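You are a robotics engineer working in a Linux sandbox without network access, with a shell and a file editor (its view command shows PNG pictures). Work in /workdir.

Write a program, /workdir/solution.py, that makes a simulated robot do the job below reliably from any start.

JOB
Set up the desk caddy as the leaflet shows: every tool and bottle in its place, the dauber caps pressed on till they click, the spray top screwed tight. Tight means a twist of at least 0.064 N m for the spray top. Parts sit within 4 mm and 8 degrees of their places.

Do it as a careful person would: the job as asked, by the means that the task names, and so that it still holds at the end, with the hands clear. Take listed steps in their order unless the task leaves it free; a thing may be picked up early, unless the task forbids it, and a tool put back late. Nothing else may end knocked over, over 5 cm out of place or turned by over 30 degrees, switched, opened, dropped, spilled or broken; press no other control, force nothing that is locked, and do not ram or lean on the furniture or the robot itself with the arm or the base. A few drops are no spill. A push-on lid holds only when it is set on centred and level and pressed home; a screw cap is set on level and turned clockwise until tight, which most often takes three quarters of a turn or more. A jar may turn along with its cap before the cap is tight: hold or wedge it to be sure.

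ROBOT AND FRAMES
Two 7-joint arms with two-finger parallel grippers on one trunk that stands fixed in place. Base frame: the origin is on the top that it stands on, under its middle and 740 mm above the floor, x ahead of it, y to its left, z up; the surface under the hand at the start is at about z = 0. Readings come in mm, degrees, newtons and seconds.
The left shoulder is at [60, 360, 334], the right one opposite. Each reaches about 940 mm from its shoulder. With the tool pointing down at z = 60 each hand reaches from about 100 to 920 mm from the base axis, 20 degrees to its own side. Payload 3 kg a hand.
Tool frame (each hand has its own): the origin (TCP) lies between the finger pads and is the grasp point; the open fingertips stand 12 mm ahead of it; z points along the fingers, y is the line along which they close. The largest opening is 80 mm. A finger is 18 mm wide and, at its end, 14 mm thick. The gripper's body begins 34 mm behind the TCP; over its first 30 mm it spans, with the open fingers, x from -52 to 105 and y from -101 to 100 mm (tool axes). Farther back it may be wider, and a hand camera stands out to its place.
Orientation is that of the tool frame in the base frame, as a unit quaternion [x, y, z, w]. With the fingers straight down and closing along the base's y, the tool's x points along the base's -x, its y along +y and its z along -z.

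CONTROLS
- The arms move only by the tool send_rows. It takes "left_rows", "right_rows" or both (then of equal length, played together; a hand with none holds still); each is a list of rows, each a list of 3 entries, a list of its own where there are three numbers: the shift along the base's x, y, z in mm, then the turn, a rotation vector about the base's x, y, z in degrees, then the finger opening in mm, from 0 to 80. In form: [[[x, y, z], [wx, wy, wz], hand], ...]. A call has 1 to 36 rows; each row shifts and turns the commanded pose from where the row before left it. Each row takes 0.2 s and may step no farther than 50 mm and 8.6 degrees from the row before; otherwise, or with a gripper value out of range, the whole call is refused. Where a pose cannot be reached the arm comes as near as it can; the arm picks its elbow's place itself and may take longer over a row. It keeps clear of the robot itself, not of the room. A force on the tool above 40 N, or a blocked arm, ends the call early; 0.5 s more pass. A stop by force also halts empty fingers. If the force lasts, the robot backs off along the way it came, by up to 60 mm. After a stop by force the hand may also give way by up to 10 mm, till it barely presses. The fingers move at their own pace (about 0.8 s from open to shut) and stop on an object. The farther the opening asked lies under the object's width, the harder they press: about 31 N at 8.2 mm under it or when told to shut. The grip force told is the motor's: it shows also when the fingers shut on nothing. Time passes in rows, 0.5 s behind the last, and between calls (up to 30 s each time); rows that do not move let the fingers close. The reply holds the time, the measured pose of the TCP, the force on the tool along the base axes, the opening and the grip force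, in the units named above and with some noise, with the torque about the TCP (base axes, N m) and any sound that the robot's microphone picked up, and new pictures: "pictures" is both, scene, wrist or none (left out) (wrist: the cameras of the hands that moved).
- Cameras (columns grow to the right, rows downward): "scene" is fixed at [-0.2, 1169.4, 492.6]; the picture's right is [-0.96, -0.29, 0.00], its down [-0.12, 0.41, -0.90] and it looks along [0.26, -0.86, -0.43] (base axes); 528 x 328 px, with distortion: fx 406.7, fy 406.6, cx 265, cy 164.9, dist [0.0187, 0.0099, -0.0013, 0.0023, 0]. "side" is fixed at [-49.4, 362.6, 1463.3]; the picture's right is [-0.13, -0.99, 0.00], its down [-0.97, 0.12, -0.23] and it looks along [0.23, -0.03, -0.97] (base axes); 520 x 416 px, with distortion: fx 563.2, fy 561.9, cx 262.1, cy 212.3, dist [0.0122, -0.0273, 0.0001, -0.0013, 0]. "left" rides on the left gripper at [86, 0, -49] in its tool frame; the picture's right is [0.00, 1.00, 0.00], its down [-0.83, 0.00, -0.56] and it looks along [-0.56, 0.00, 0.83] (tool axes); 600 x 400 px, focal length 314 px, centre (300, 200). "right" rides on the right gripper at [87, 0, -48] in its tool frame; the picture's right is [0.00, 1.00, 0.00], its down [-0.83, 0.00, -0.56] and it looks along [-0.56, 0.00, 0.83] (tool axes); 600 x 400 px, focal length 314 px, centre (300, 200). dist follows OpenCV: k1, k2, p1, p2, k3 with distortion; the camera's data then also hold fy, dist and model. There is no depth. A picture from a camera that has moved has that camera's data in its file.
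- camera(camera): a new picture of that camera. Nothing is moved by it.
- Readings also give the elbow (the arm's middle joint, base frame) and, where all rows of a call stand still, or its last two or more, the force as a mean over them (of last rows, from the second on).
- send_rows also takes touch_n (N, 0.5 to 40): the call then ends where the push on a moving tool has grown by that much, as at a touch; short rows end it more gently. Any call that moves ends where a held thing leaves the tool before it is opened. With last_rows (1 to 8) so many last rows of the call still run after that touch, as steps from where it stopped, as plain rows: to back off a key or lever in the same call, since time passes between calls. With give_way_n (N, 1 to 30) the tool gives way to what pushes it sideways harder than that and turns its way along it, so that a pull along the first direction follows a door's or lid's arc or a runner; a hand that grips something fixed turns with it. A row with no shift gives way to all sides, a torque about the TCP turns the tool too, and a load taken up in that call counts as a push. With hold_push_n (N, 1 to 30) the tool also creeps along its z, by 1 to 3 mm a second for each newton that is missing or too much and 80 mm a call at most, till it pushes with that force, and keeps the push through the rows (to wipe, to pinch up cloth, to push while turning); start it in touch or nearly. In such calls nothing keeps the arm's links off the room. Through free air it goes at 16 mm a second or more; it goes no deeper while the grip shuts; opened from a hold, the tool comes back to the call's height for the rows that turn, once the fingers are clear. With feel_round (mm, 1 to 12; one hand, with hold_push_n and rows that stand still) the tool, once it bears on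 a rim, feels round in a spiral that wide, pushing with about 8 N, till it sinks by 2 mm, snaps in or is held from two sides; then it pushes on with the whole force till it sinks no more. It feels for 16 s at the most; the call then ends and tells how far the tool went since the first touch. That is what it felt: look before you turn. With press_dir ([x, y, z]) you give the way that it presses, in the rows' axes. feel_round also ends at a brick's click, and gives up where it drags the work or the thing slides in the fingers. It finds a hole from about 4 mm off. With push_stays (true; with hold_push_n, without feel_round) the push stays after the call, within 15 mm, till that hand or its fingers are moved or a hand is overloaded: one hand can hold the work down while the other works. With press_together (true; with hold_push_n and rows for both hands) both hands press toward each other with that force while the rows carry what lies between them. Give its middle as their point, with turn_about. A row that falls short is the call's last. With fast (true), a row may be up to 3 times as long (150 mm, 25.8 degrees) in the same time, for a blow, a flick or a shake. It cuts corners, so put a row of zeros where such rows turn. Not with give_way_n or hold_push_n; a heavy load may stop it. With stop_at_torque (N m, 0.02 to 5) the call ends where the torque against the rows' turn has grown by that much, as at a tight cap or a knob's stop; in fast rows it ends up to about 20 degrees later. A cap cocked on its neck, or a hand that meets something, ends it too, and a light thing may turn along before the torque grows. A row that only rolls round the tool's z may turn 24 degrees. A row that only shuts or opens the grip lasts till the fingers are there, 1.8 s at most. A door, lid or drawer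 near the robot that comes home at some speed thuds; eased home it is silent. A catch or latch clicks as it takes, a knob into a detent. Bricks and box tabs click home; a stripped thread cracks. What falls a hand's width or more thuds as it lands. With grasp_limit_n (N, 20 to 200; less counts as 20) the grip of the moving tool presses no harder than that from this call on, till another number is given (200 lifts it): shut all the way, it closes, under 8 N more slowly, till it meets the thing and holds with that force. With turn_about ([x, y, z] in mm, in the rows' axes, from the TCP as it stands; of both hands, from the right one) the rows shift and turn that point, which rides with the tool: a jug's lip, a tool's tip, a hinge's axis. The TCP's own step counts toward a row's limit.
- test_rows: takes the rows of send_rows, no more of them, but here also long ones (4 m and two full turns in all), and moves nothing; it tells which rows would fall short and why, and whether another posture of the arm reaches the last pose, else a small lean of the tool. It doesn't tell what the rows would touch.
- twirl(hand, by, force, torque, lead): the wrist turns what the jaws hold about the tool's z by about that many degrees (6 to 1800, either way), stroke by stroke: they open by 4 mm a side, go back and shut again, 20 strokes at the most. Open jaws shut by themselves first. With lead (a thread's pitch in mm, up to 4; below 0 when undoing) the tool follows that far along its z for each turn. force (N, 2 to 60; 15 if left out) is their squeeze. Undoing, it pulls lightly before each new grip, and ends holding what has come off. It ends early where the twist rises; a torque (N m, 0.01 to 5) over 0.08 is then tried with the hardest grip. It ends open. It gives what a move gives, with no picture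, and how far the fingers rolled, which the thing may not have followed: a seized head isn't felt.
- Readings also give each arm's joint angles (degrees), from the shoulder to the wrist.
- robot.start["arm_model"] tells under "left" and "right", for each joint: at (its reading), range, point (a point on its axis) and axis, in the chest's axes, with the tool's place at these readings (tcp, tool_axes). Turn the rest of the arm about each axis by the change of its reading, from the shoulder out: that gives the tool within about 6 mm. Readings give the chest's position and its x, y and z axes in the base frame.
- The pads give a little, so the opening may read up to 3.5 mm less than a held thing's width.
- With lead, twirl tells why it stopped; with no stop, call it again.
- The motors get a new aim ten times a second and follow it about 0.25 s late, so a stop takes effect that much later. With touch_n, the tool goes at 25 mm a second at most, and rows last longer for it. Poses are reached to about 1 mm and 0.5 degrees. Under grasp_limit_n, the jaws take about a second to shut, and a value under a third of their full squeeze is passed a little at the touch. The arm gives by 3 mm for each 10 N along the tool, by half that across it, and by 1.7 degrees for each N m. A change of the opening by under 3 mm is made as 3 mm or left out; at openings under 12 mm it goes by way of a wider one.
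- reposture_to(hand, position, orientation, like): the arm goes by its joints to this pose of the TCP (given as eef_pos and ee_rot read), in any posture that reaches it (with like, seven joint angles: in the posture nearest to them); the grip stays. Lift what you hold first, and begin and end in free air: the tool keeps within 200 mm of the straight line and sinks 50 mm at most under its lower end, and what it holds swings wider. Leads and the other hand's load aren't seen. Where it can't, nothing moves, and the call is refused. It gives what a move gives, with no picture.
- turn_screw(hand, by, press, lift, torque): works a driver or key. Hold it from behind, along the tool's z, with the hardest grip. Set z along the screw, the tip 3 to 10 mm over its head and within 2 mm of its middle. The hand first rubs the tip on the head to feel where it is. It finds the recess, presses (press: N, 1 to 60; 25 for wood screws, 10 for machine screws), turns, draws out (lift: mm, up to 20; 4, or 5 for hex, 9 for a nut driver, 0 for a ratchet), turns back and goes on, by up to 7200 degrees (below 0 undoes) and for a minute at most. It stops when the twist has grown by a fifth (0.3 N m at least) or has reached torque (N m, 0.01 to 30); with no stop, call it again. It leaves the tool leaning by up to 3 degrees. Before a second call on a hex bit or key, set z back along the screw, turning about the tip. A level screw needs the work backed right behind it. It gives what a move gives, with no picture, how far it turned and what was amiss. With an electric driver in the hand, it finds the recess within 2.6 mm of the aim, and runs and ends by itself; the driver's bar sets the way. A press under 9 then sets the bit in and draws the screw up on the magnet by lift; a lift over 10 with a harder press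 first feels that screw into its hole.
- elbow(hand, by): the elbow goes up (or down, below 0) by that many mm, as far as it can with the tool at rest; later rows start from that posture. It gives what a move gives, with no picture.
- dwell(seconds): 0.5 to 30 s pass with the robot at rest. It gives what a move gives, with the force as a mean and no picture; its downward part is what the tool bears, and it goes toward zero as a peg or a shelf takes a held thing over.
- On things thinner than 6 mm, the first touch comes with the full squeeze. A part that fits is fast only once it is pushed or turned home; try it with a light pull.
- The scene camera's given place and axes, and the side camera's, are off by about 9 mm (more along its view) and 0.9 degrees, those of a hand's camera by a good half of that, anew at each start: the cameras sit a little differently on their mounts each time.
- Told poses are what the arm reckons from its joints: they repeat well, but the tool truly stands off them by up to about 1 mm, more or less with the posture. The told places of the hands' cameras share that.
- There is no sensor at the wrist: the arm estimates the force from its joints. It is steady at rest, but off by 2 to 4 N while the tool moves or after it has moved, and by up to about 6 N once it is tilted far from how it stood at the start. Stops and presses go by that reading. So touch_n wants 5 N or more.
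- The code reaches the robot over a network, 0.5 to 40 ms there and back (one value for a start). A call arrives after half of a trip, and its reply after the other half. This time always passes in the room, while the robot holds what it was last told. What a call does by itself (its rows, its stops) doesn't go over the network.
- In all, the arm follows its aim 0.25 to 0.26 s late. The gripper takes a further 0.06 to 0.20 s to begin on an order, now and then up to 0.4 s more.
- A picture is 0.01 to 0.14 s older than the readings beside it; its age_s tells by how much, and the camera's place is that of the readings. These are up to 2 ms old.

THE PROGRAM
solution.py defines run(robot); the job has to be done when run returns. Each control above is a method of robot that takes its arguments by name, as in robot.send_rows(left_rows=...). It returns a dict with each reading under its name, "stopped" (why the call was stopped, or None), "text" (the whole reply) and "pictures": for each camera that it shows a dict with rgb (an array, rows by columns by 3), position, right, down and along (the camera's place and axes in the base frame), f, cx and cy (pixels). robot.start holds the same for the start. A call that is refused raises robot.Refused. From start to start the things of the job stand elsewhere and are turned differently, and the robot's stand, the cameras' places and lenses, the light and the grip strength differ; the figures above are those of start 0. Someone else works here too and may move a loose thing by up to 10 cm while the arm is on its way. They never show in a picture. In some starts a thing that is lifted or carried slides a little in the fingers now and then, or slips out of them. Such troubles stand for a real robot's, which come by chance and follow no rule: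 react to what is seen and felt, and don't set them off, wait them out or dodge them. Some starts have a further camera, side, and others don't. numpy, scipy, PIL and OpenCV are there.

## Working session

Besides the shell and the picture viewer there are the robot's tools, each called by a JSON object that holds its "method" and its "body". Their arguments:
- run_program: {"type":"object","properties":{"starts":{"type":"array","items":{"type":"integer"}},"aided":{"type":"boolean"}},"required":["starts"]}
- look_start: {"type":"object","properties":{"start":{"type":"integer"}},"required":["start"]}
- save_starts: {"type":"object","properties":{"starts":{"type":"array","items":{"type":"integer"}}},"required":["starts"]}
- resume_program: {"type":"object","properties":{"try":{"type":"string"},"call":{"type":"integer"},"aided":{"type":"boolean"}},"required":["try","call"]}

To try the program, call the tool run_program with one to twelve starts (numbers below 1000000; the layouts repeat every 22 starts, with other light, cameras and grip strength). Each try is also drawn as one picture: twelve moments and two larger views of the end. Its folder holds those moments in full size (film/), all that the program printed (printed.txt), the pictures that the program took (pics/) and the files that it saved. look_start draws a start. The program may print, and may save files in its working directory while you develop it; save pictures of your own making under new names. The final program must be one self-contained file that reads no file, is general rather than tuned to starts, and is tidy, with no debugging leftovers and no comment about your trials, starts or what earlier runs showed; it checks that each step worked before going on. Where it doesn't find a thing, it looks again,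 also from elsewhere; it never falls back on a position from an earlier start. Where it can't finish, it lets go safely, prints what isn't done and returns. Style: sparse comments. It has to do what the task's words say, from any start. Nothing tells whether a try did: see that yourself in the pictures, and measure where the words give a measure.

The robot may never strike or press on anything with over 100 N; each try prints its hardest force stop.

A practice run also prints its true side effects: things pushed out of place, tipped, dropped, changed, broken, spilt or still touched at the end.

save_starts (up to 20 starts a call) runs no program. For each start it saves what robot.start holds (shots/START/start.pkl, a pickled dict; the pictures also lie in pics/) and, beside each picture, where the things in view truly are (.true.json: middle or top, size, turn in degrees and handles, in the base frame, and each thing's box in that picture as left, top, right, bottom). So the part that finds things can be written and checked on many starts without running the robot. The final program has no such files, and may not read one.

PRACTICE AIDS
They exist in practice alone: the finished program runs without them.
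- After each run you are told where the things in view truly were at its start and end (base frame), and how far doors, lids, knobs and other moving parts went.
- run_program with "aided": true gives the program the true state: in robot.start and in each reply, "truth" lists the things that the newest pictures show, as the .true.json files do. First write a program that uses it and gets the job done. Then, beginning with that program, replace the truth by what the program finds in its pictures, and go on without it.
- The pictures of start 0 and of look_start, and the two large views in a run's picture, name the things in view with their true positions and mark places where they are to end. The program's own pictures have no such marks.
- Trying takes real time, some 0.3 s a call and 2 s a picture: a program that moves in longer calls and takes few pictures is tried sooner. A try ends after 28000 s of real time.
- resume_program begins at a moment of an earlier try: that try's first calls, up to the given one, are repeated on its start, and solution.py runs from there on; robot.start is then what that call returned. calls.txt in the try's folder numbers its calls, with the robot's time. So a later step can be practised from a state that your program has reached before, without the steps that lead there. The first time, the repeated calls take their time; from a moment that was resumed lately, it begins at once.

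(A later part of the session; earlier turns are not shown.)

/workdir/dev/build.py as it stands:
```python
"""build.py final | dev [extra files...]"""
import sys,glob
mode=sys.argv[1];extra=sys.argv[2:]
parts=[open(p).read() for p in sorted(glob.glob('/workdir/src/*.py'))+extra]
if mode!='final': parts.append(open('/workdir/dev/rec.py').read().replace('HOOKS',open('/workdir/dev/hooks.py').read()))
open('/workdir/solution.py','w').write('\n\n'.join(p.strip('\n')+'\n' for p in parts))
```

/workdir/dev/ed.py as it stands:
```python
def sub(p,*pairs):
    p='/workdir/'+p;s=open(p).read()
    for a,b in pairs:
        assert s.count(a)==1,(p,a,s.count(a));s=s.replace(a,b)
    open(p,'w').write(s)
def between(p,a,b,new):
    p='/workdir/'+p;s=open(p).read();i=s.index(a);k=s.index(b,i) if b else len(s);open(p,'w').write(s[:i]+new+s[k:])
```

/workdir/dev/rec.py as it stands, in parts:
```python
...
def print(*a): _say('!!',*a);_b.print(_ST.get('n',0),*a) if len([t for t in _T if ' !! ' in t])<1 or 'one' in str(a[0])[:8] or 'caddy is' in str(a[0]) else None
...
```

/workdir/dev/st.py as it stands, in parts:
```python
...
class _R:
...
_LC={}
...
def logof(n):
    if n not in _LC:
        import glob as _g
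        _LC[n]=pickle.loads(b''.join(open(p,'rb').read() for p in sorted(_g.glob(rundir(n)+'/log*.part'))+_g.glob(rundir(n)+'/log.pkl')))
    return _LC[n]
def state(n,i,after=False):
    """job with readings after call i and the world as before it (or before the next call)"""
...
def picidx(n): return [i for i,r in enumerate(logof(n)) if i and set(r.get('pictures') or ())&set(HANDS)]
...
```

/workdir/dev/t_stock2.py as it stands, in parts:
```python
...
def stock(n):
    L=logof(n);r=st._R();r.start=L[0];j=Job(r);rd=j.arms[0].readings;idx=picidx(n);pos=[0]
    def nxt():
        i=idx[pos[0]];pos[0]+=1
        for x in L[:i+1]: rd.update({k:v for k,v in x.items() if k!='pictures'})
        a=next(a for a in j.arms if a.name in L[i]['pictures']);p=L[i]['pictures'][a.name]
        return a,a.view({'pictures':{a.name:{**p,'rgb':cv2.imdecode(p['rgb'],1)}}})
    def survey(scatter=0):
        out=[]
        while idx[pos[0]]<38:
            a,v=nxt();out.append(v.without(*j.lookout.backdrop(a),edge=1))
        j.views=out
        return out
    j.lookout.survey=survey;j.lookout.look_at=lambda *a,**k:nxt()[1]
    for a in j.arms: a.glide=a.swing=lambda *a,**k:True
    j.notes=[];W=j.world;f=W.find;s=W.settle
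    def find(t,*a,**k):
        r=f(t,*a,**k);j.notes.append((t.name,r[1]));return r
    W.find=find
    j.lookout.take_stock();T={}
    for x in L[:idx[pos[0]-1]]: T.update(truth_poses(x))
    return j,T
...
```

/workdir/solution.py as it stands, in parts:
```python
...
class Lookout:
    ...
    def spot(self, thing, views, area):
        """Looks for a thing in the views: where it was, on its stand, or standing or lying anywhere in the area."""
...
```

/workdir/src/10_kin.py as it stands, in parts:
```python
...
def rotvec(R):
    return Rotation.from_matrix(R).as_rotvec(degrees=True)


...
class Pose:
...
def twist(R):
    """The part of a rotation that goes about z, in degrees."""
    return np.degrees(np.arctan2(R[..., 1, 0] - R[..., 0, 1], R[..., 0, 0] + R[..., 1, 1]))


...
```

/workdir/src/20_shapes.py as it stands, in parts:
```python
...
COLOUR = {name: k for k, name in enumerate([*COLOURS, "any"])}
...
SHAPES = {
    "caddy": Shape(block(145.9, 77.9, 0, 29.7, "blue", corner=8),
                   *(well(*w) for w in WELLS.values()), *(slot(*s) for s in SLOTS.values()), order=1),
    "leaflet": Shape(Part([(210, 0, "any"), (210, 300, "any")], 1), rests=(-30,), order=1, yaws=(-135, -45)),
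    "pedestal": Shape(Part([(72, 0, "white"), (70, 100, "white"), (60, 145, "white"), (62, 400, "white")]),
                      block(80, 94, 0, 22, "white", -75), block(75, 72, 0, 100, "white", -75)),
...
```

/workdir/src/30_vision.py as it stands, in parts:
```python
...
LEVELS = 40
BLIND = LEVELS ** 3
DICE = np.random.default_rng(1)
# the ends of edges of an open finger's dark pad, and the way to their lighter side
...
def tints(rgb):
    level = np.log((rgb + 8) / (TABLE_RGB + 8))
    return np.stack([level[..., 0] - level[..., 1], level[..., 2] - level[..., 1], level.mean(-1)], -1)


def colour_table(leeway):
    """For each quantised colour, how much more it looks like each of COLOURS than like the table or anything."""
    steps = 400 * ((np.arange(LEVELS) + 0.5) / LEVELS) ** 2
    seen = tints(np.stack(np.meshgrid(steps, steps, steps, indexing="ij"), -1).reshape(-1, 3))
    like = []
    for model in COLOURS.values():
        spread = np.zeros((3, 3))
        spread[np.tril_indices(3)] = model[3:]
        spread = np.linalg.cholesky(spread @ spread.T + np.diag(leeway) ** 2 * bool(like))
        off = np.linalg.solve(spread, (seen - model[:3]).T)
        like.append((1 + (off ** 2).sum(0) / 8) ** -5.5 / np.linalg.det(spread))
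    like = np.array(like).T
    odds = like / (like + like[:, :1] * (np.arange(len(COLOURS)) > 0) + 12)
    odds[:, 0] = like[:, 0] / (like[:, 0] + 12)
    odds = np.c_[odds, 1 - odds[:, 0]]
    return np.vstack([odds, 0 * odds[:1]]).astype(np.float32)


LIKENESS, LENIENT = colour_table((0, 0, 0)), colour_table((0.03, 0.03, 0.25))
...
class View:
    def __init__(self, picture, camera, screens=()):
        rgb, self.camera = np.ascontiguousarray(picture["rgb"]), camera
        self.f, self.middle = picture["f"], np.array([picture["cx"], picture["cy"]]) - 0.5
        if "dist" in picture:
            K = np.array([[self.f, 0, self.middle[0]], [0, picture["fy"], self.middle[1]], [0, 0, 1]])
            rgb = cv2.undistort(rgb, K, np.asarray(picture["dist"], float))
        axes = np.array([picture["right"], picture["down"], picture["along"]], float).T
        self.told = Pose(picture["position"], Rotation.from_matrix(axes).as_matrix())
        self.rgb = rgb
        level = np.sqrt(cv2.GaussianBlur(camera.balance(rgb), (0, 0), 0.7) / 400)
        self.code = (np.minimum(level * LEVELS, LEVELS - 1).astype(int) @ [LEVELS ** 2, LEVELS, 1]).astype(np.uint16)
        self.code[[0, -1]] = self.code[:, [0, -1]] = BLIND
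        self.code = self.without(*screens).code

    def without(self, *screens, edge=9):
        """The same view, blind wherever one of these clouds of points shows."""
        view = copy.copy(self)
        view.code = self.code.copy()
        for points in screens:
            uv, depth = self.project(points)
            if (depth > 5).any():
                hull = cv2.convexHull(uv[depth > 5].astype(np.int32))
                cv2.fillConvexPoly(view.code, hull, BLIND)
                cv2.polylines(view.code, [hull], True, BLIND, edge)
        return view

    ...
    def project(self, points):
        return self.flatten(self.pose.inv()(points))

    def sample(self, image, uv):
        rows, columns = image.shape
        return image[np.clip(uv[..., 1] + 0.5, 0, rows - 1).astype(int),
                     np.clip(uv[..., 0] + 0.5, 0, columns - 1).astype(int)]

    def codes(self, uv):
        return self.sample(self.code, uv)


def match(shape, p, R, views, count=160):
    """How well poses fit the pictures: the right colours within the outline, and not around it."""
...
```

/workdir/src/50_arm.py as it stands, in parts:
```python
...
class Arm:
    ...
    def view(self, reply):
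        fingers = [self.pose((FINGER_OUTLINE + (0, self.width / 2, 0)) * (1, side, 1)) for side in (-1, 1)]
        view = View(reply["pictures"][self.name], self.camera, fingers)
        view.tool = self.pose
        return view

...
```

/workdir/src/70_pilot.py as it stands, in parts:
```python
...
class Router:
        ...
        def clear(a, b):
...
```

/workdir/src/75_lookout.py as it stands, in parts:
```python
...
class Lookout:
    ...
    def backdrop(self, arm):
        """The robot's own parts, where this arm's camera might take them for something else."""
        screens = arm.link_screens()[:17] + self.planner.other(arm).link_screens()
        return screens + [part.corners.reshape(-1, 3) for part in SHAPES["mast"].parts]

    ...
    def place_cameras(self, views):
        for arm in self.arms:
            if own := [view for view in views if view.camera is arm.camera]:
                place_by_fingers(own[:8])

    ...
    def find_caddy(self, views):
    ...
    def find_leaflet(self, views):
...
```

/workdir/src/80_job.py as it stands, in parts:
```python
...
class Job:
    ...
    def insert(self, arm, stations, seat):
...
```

```bash
cd /workdir && export OMP_NUM_THREADS=1 && sed -i 's/j.lookout.take_stock();/j.lookout.take_stock(0);/' dev/t_stock2.py && (timeout 560 python dev/t_stock2.py 045 > /tmp/s1.txt 2>&1 &) ; timeout 560 python dev/t_stock2.py 044 > /tmp/s2.txt 2>&1; sleep 15; cat /tmp/s1.txt /tmp/s2.txt
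```

```text
410 L14 61s leaf -93 caddy0.29 |
420 L2 52s leaf -88  |
426 L8 51s leaf -90  |
Traceback (most recent call last):
  File "/workdir/dev/t_stock2.py", line 30, in <module>
    try: j,T=stock(n)
             ~~~~~^^^
  File "/workdir/dev/t_stock2.py", line 24, in stock
    j.lookout.take_stock(0);T={}
    ~~~~~~~~~~~~~~~~~~~~^^^
  File "/workdir/src/75_lookout.py", line 73, in take_stock
    if self.find_caddy(views) and self.find_leaflet(views):
       ~~~~~~~~~~~~~~~^^^^^^^
  File "/workdir/src/75_lookout.py", line 90, in find_caddy
    caddy.pose, sure = world.find(caddy, views)
                       ~~~~~~~~~~^^^^^^^^^^^^^^
  File "/workdir/dev/t_stock2.py", line 22, in find
    r=f(t,*a,**k);j.notes.append((t.name,r[1]));return r
  File "/workdir/src/40_world.py", line 264, in find
    for score, pose in search(shape, masked, *area, rests, allowed) if best[1] < SURE else ():
                       ~~~~~~^^^^^^^^^^^^^^^^^^^^^^^^^^^^^^^^^^^^^^
  File "/workdir/src/30_vision.py", line 164, in search
    evidence = alike[codes].sum(0) / ((codes != BLIND).sum(0) + 0.3)
               ~~~~~^^^^^^^
IndexError: arrays used as indices must be of integer (or boolean) type
396 L0 51s leaf -89  |
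397 L1 52s leaf -90  |
399 L3 57s leaf -89  |
400 L4 50s leaf -88  |
401 L5 52s leaf -92  |
402 L6 54s leaf -90  |
403 L7 59s leaf -90  |
406 L10 60s leaf -88  |
410 L14 57s leaf -93  |
412 L16 55s leaf -90  |
```

```bash
cd /workdir && export OMP_NUM_THREADS=1; pgrep -fa t_stock2; cat /tmp/s2.txt | tail -3; cat > dev/t_427.py <<'E'
import sys; sys.path.insert(0,'/workdir/dev')
from st import *
import st
for n in sys.argv[1:]:
    L=logof(n);r=st._R();r.start=L[0];j=Job(r);rd=j.arms[0].readings;idx=picidx(n);print(idx[:24])
    V=[]
    for i in idx:
        if i>=38: break
        for x in L[:i+1]: rd.update({k:v for k,v in x.items() if k!='pictures'})
        a=next(a for a in j.arms if a.name in L[i]['pictures']);p=L[i]['pictures'][a.name]
        V.append(a.view({'pictures':{a.name:{**p,'rgb':cv2.imdecode(p['rgb'],1)}}}).without(*j.lookout.backdrop(a),edge=1))
    W=j.world;f=W.find;s=W.settle
    def find(t,*a,**k):
        r=f(t,*a,**k);print(t.name,r[0] and r[0].p.round(),r[1]);return r
    def settle(t,*a,**k):
        r=s(t,*a,**k);print('   settle',t.name,r[0].p.round(),round(twist(r[0].R)),round(r[1],2));return r
    W.find=find;W.settle=settle
    print(len(V),j.lookout.find_caddy(V),[np.r_[a.camera.error.p,rotvec(a.camera.error.R)].round(1).tolist() for a in j.arms]);print(j.lookout.find_leaflet(V))
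E
timeout 500 python dev/t_427.py 045_start427 045_start410
```

```text
406 L10 60s leaf -88  |
410 L14 57s leaf -93  |
412 L16 55s leaf -90  |
[6, 8, 10, 12, 14, 16, 18, 20, 23, 25, 27, 29, 31, 33, 35, 37, 42, 45, 54, 57, 66, 70, 81, 84]
   settle caddy [306. 207.   0.] -90 0.16
   settle caddy [301. 226.   0.] 94 0.13
   settle caddy [327. 160.   0.] 180 0.07
   settle caddy [260. 126.   0.] 24 0.06
   settle caddy [308. 146.   0.] 90 0.14
   settle caddy [282. 228.   0.] -79 0.1
   settle caddy [285. 269.  -0.] 89 0.09
   settle caddy [259. 148.   0.] 20 0.04
   settle caddy [306. 226.  -0.] -90 0.35
   settle caddy [323. 138.   0.] 139 0.05
   settle caddy [218. 161.   0.] 0 0.05
   settle caddy [329. 271.   0.] 106 0.06
caddy [306. 226.  -0.] 0.2812929709628607
   settle caddy [308. 230.  -0.] -90 0.61
   settle caddy [308. 230.  -0.] 90 0.3
   settle caddy [308. 230.  -0.] -90 0.61
   settle caddy [308. 230.  -0.] 90 0.3
16 True [[3.1, 1.2, 13.5, -0.3, 0.2, 0.1], [-0.1, -0.5, 2.3, 0.2, 0.2, 0.4]]
   settle leaflet [515.  71.   1.] -92 0.5
   settle leaflet [520. 237.   0.] -92 0.39
leaflet [515.  71.   1.] 0.5738024180348911
True
[6, 8, 10, 12, 14, 16, 18, 20, 23, 25, 27, 29, 31, 33, 35, 37, 42, 54, 65, 68, 79, 89, 100, 103]
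   settle caddy [311. 325.   0.] 91 0.24
   settle caddy [284. 311.   0.] -75 0.11
   settle caddy [276. 229.  -0.] 21 0.06
   settle caddy [314. 197.   0.] 91 0.1
   settle caddy [313. 275.   0.] -89 0.13
   settle caddy [309. 364.  -0.] 91 0.19
   settle caddy [339. 273.   0.] 52 0.05
   settle caddy [282. 184.   0.] 58 0.04
   settle caddy [313. 225.   0.] -89 0.08
   settle caddy [260. 324.   0.] -89 0.16
   settle caddy [279. 256.   0.] 1 0.09
   settle caddy [331. 333.   0.] 109 0.09
caddy [311. 325.   0.] 0.30108204996452353
   settle caddy [312. 327.  -0.] 91 0.27
   settle caddy [312. 327.  -0.] -89 0.68
   settle caddy [312. 327.  -0.] 91 0.27
   settle caddy [312. 327.  -0.] -89 0.68
16 True [[2.1, -3.0, -0.5, -0.1, 0.4, 0.1], [-0.5, -3.3, 6.7, -0.1, -0.1, -0.2]]
   settle leaflet [529. 331.   1.] -93 0.73
   settle leaflet [562. 577.   0.] -107 0.13
leaflet [529. 331.   1.] 0.71974493874877
True
```

```bash
cd /workdir && export OMP_NUM_THREADS=1 && cat > dev/t_blue.py <<'E'
import sys; sys.path.insert(0,'/workdir/dev')
from st import *
import st
np.set_printoptions(suppress=True,precision=2,linewidth=200)
for run in sorted(glob.glob('/workdir/runs/04[45]*')):
    n=run.split('/')[-1]
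    L=logof(n);r=st._R();r.start=L[0];j=Job(r);rd=j.arms[0].readings;idx=picidx(n);V=[]
    for i in idx:
        if i>=38: break
        for x in L[:i+1]: rd.update({k:v for k,v in x.items() if k!='pictures'})
        a=next(a for a in j.arms if a.name in L[i]['pictures']);p=L[i]['pictures'][a.name]
        V.append(a.view({'pictures':{a.name:{**p,'rgb':cv2.imdecode(p['rgb'],1)}}}).without(*j.lookout.backdrop(a),edge=1))
    j.lookout.place_cameras(V)
    pose=Pose(*L[80]['world']['things']['caddy'][0]);S=SHAPES['caddy'];P,N,C=S.skin;k=(N[:,2]>.9)&(C==COLOUR['blue'])
    out=[]
    for a in j.arms:
        px=[];lk=[];raw=[]
        for v in V:
            if v.camera is a.camera:
                uv=v.project(pose(P[k]))[0];c=v.codes(uv);m=c!=BLIND
                c=c[m].astype(int);px.append(400*((np.c_[c//1600,c//40%40,c%40]+.5)/40)**2);lk.append(LIKENESS[c,COLOUR['blue']]);raw.append(v.sample(v.rgb[...,2],uv)[m])
        px=np.vstack(px)
        if len(px)>30: out.append('%s like %.2f tint %s sat %.2f'%(a.name[0],np.concatenate(lk).mean(),np.median(tints(px),0),np.mean(np.concatenate(raw)>250)))
    print(n[-3:],'%.2f'%match(S,pose.p[None],pose.R[None],V)[0],*out,flush=True);st._LC.clear()
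E
timeout 500 python dev/t_blue.py
```

```text
396 0.58 l like 0.93 tint [0.05 0.12 0.46] sat 0.00
397 0.61 l like 0.92 tint [0.05 0.18 0.46] sat 0.12 r like 0.97 tint [0.03 0.18 0.57] sat 0.02
399 0.63 l like 0.96 tint [0.04 0.12 0.48] sat 0.08 r like 0.94 tint [0.05 0.19 0.39] sat 0.00
400 0.63 l like 0.96 tint [0.04 0.18 0.5 ] sat 0.00 r like 0.91 tint [0.06 0.18 0.57] sat 0.00
401 0.61 l like 0.96 tint [0.04 0.18 0.46] sat 0.00 r like 0.92 tint [0.05 0.18 0.44] sat 0.00
402 0.66 l like 0.96 tint [0.04 0.18 0.48] sat 0.00 r like 0.93 tint [0.06 0.18 0.59] sat 0.00
403 0.66 l like 0.94 tint [0.04 0.18 0.39] sat 0.00 r like 0.94 tint [0.04 0.19 0.32] sat 0.00
406 0.66 l like 0.94 tint [0.   0.18 0.48] sat 0.00 r like 0.96 tint [0.05 0.18 0.61] sat 0.00
410 0.40 l like 0.64 tint [0.05 0.12 0.44] sat 0.61 r like 0.94 tint [0.06 0.12 0.61] sat 0.12
412 0.65 l like 0.95 tint [0.04 0.12 0.39] sat 0.01 r like 0.96 tint [0.05 0.19 0.39] sat 0.00
416 0.63 l like 0.94 tint [0.04 0.18 0.39] sat 0.00 r like 0.94 tint [0.05 0.18 0.39] sat 0.00
417 0.65 l like 0.92 tint [0.04 0.19 0.32] sat 0.00 r like 0.94 tint [0.05 0.18 0.48] sat 0.04
410 0.37 l like 0.61 tint [0.05 0.12 0.44] sat 0.62 r like 0.90 tint [0.06 0.12 0.59] sat 0.48
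420 0.65 l like 0.98 tint [0.05 0.18 0.46] sat 0.00 r like 0.94 tint [0.04 0.19 0.32] sat 0.00
426 0.62 l like 0.95 tint [0.04 0.19 0.24] sat 0.00 r like 0.93 tint [0.05 0.18 0.46] sat 0.00
427 0.23 l like 0.30 tint [0.12 0.12 0.32] sat 0.91 r like 0.97 tint [0.06 0.18 0.55] sat 0.00
429 0.62 l like 0.93 tint [0.04 0.18 0.34] sat 0.00 r like 0.92 tint [0.05 0.12 0.37] sat 0.00
430 0.67 l like 0.97 tint [0.05 0.18 0.44] sat 0.00 r like 0.93 tint [0.05 0.19 0.37] sat 0.00
431 0.66 l like 0.96 tint [0.04 0.12 0.32] sat 0.02 r like 0.94 tint [0.04 0.18 0.34] sat 0.00
433 0.66 l like 0.91 tint [0.05 0.12 0.44] sat 0.54 r like 0.95 tint [-0.01  0.18  0.48] sat 0.00
435 0.59 l like 0.93 tint [0.05 0.12 0.48] sat 0.11
436 0.61 l like 0.94 tint [0.05 0.12 0.48] sat 0.10 r like 0.96 tint [0.06 0.18 0.57] sat 0.11
437 0.62 l like 0.94 tint [0.05 0.18 0.46] sat 0.01
438 0.65 l like 0.92 tint [0.05 0.12 0.48] sat 0.16 r like 0.95 tint [0.05 0.18 0.41] sat 0.00
```

```bash
cd /workdir && export OMP_NUM_THREADS=1 && python dev/sv.py 4 0.6 045_start427:8-12:xx 045_start427:54-54:xx 045_start410:8-12:xx 045_start410:65-65:xx && cat > dev/t_blue2.py <<'E'
import sys; sys.path.insert(0,'/workdir/dev')
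from st import *
for n in ('045_start427','045_start410'):
  for i in (8,10,12,18,20,54,57):
    if i not in picidx(n): continue
    j=state(n,i,True);v=j.view;L=logof(n);pose=Pose(*L[80]['world']['things']['caddy'][0]);S=SHAPES['caddy'];P,N,C=S.skin;k=(N[:,2]>.9)&(C==COLOUR['blue'])
    uv=v.project(pose(P[k]))[0];c=v.codes(uv);m=c!=BLIND
    if m.sum()>20: print(n,i,j.arm.name,m.sum(),[int(np.median(v.sample(v.rgb[...,q],uv)[m])) for q in range(3)],round(float(LIKENESS[c[m],COLOUR['blue']].mean()),2),np.median(j.arm.camera.tables,0).round())
E
python dev/t_blue2.py
```

```text
045_start427 8 left 82 [254, 255, 255] 0.19 [162. 194. 174.]
045_start427 10 left 89 [247, 255, 255] 0.2 [162. 194. 174.]
045_start427 12 left 89 [254, 255, 255] 0.2 [162. 194. 174.]
045_start427 18 left 71 [221, 255, 255] 0.85 [162. 194. 174.]
045_start427 20 left 21 [246, 254, 255] 0.26 [162. 194. 174.]
045_start427 54 left 98 [217, 252, 255] 0.89 [162. 194. 174.]
045_start427 57 left 94 [226, 254, 255] 0.79 [162. 194. 174.]
045_start410 8 left 91 [215, 252, 255] 0.15 [124. 151. 144.]
045_start410 10 left 91 [206, 244, 255] 0.58 [124. 151. 144.]
045_start410 12 left 82 [221, 251, 255] 0.43 [124. 151. 144.]
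045_start410 18 left 73 [190, 228, 248] 0.87 [124. 151. 144.]
045_start410 20 left 44 [187, 224, 244] 0.88 [124. 151. 144.]
045_start410 54 right 100 [152, 183, 202] 0.96 [ 99. 124. 116.]
```

View /workdir/view/a.png

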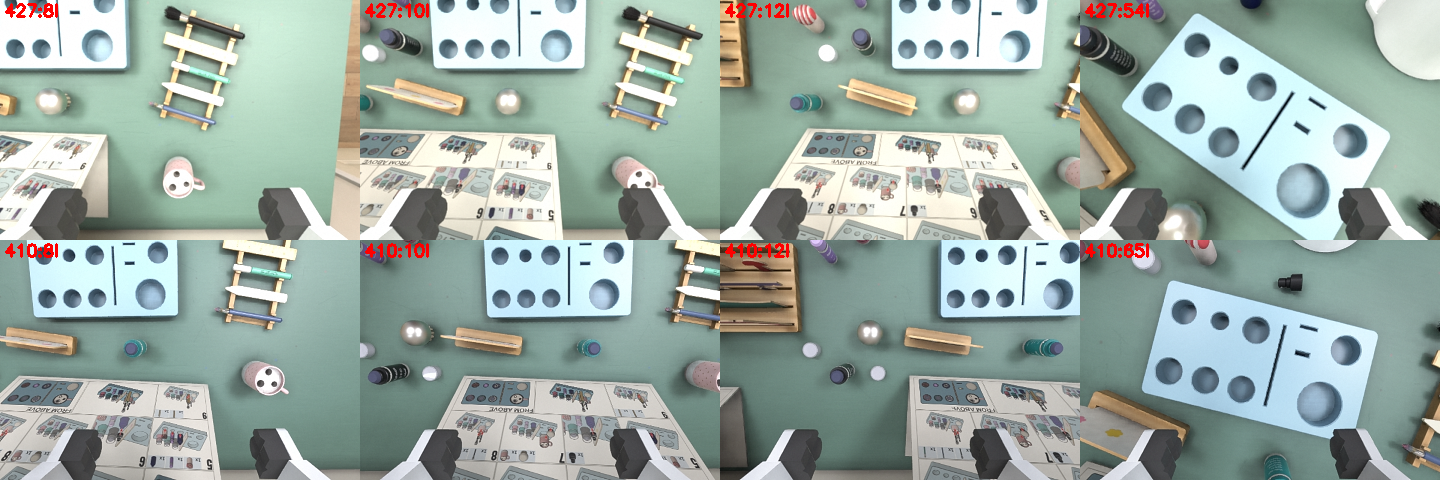

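```bash
cd /workdir && export OMP_NUM_THREADS=1 && python - <<'E'
import sys; sys.path.insert(0,'dev')
from ed import *
sub('src/30_vision.py',('''BLIND = LEVELS ** 3
''','''# what a pixel is coded as if it shows nothing of use, or is too bright for two or all of the camera's channels
BLIND, BLUE_GLARE, WHITE_GLARE = LEVELS ** 3 + np.arange(3)
'''),('''    return np.vstack([odds, 0 * odds[:1]]).astype(np.float32)
''','''    glares = ((), ("blue", "any"), ("blue", "white", "cream", "ivory", "frost", "steel", "chrome", "any"))
    return np.vstack([odds, *(0.85 * np.isin(list(COLOUR), names) for names in glares)]).astype(np.float32)
'''),('''        self.code[[0, -1]] = self.code[:, [0, -1]] = BLIND
''','''        red, green, blue = np.moveaxis(cv2.GaussianBlur(rgb, (0, 0), 0.7), -1, 0)
        glare = (green > 240) & (blue > 250)
        self.code[glare] = np.where(red[glare] > 238, WHITE_GLARE, BLUE_GLARE)
        self.code[[0, -1]] = self.code[:, [0, -1]] = BLIND
'''),("cv2.fillConvexPoly(view.code, hull, BLIND)","cv2.fillConvexPoly(view.code, hull, int(BLIND))"),("cv2.polylines(view.code, [hull], True, BLIND, edge)","cv2.polylines(view.code, [hull], True, int(BLIND), edge)"))
sub('src/30_vision.py',("BLIND, BLUE_GLARE, WHITE_GLARE = LEVELS ** 3 + np.arange(3)","BLIND, BLUE_GLARE, WHITE_GLARE = range(LEVELS ** 3, LEVELS ** 3 + 3)"),("hull, int(BLIND))","hull, BLIND)"),("True, int(BLIND), edge)","True, BLIND, edge)"))
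E
python dev/build.py dev; (timeout 500 python dev/t_stock2.py 045_start427 045_start410 045_start433 045_start438 045_start436 045_start429 045_start430 > /tmp/s1.txt 2>&1 &) ; timeout 500 python dev/t_427.py 045_start427 | tail -12; timeout 400 python dev/t_stock2.py 045_start431 045_start435 045_start437 044_start416 044_start417; sleep 20; cat /tmp/s1.txt
```

```text
   settle caddy [281. 160.   0.] 0 0.08
   settle caddy [331. 161.   0.] 174 0.06
caddy [306. 228.   0.] 0.5890533301495295
   settle caddy [308. 230.  -0.] -90 0.75
   settle caddy [308. 230.  -0.] 90 0.31
   settle caddy [308. 230.  -0.] -90 0.75
   settle caddy [308. 230.  -0.] 90 0.31
16 True [[3.0, 1.2, 13.5, -0.3, 0.2, 0.1], [-0.1, -0.5, 2.3, 0.2, 0.2, 0.4]]
   settle leaflet [516. 112.   0.] -92 0.77
   settle leaflet [548. 372.   1.] -103 0.12
leaflet [516. 112.   0.] 0.7548994932168643
True
416 L20 44s leaf -92  |
417 L21 45s leaf -88  |
431 L13 46s leaf -91  |
435 L17 44s leaf -88  |
437 L19 43s leaf -89  |
410 L14 42s leaf -93  |
427 L9 45s leaf -92  |
429 L11 44s leaf -89  |
430 L12 44s leaf -91  |
433 L15 45s leaf -92  |
```

```bash
cd /workdir && cat /tmp/s1.txt | tail -2
python dev/build.py dev && python -c "import ast;ast.parse(open('solution.py').read())"
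```

```text
433 L15 45s leaf -92  |
436 L18 44s leaf -91  |
```

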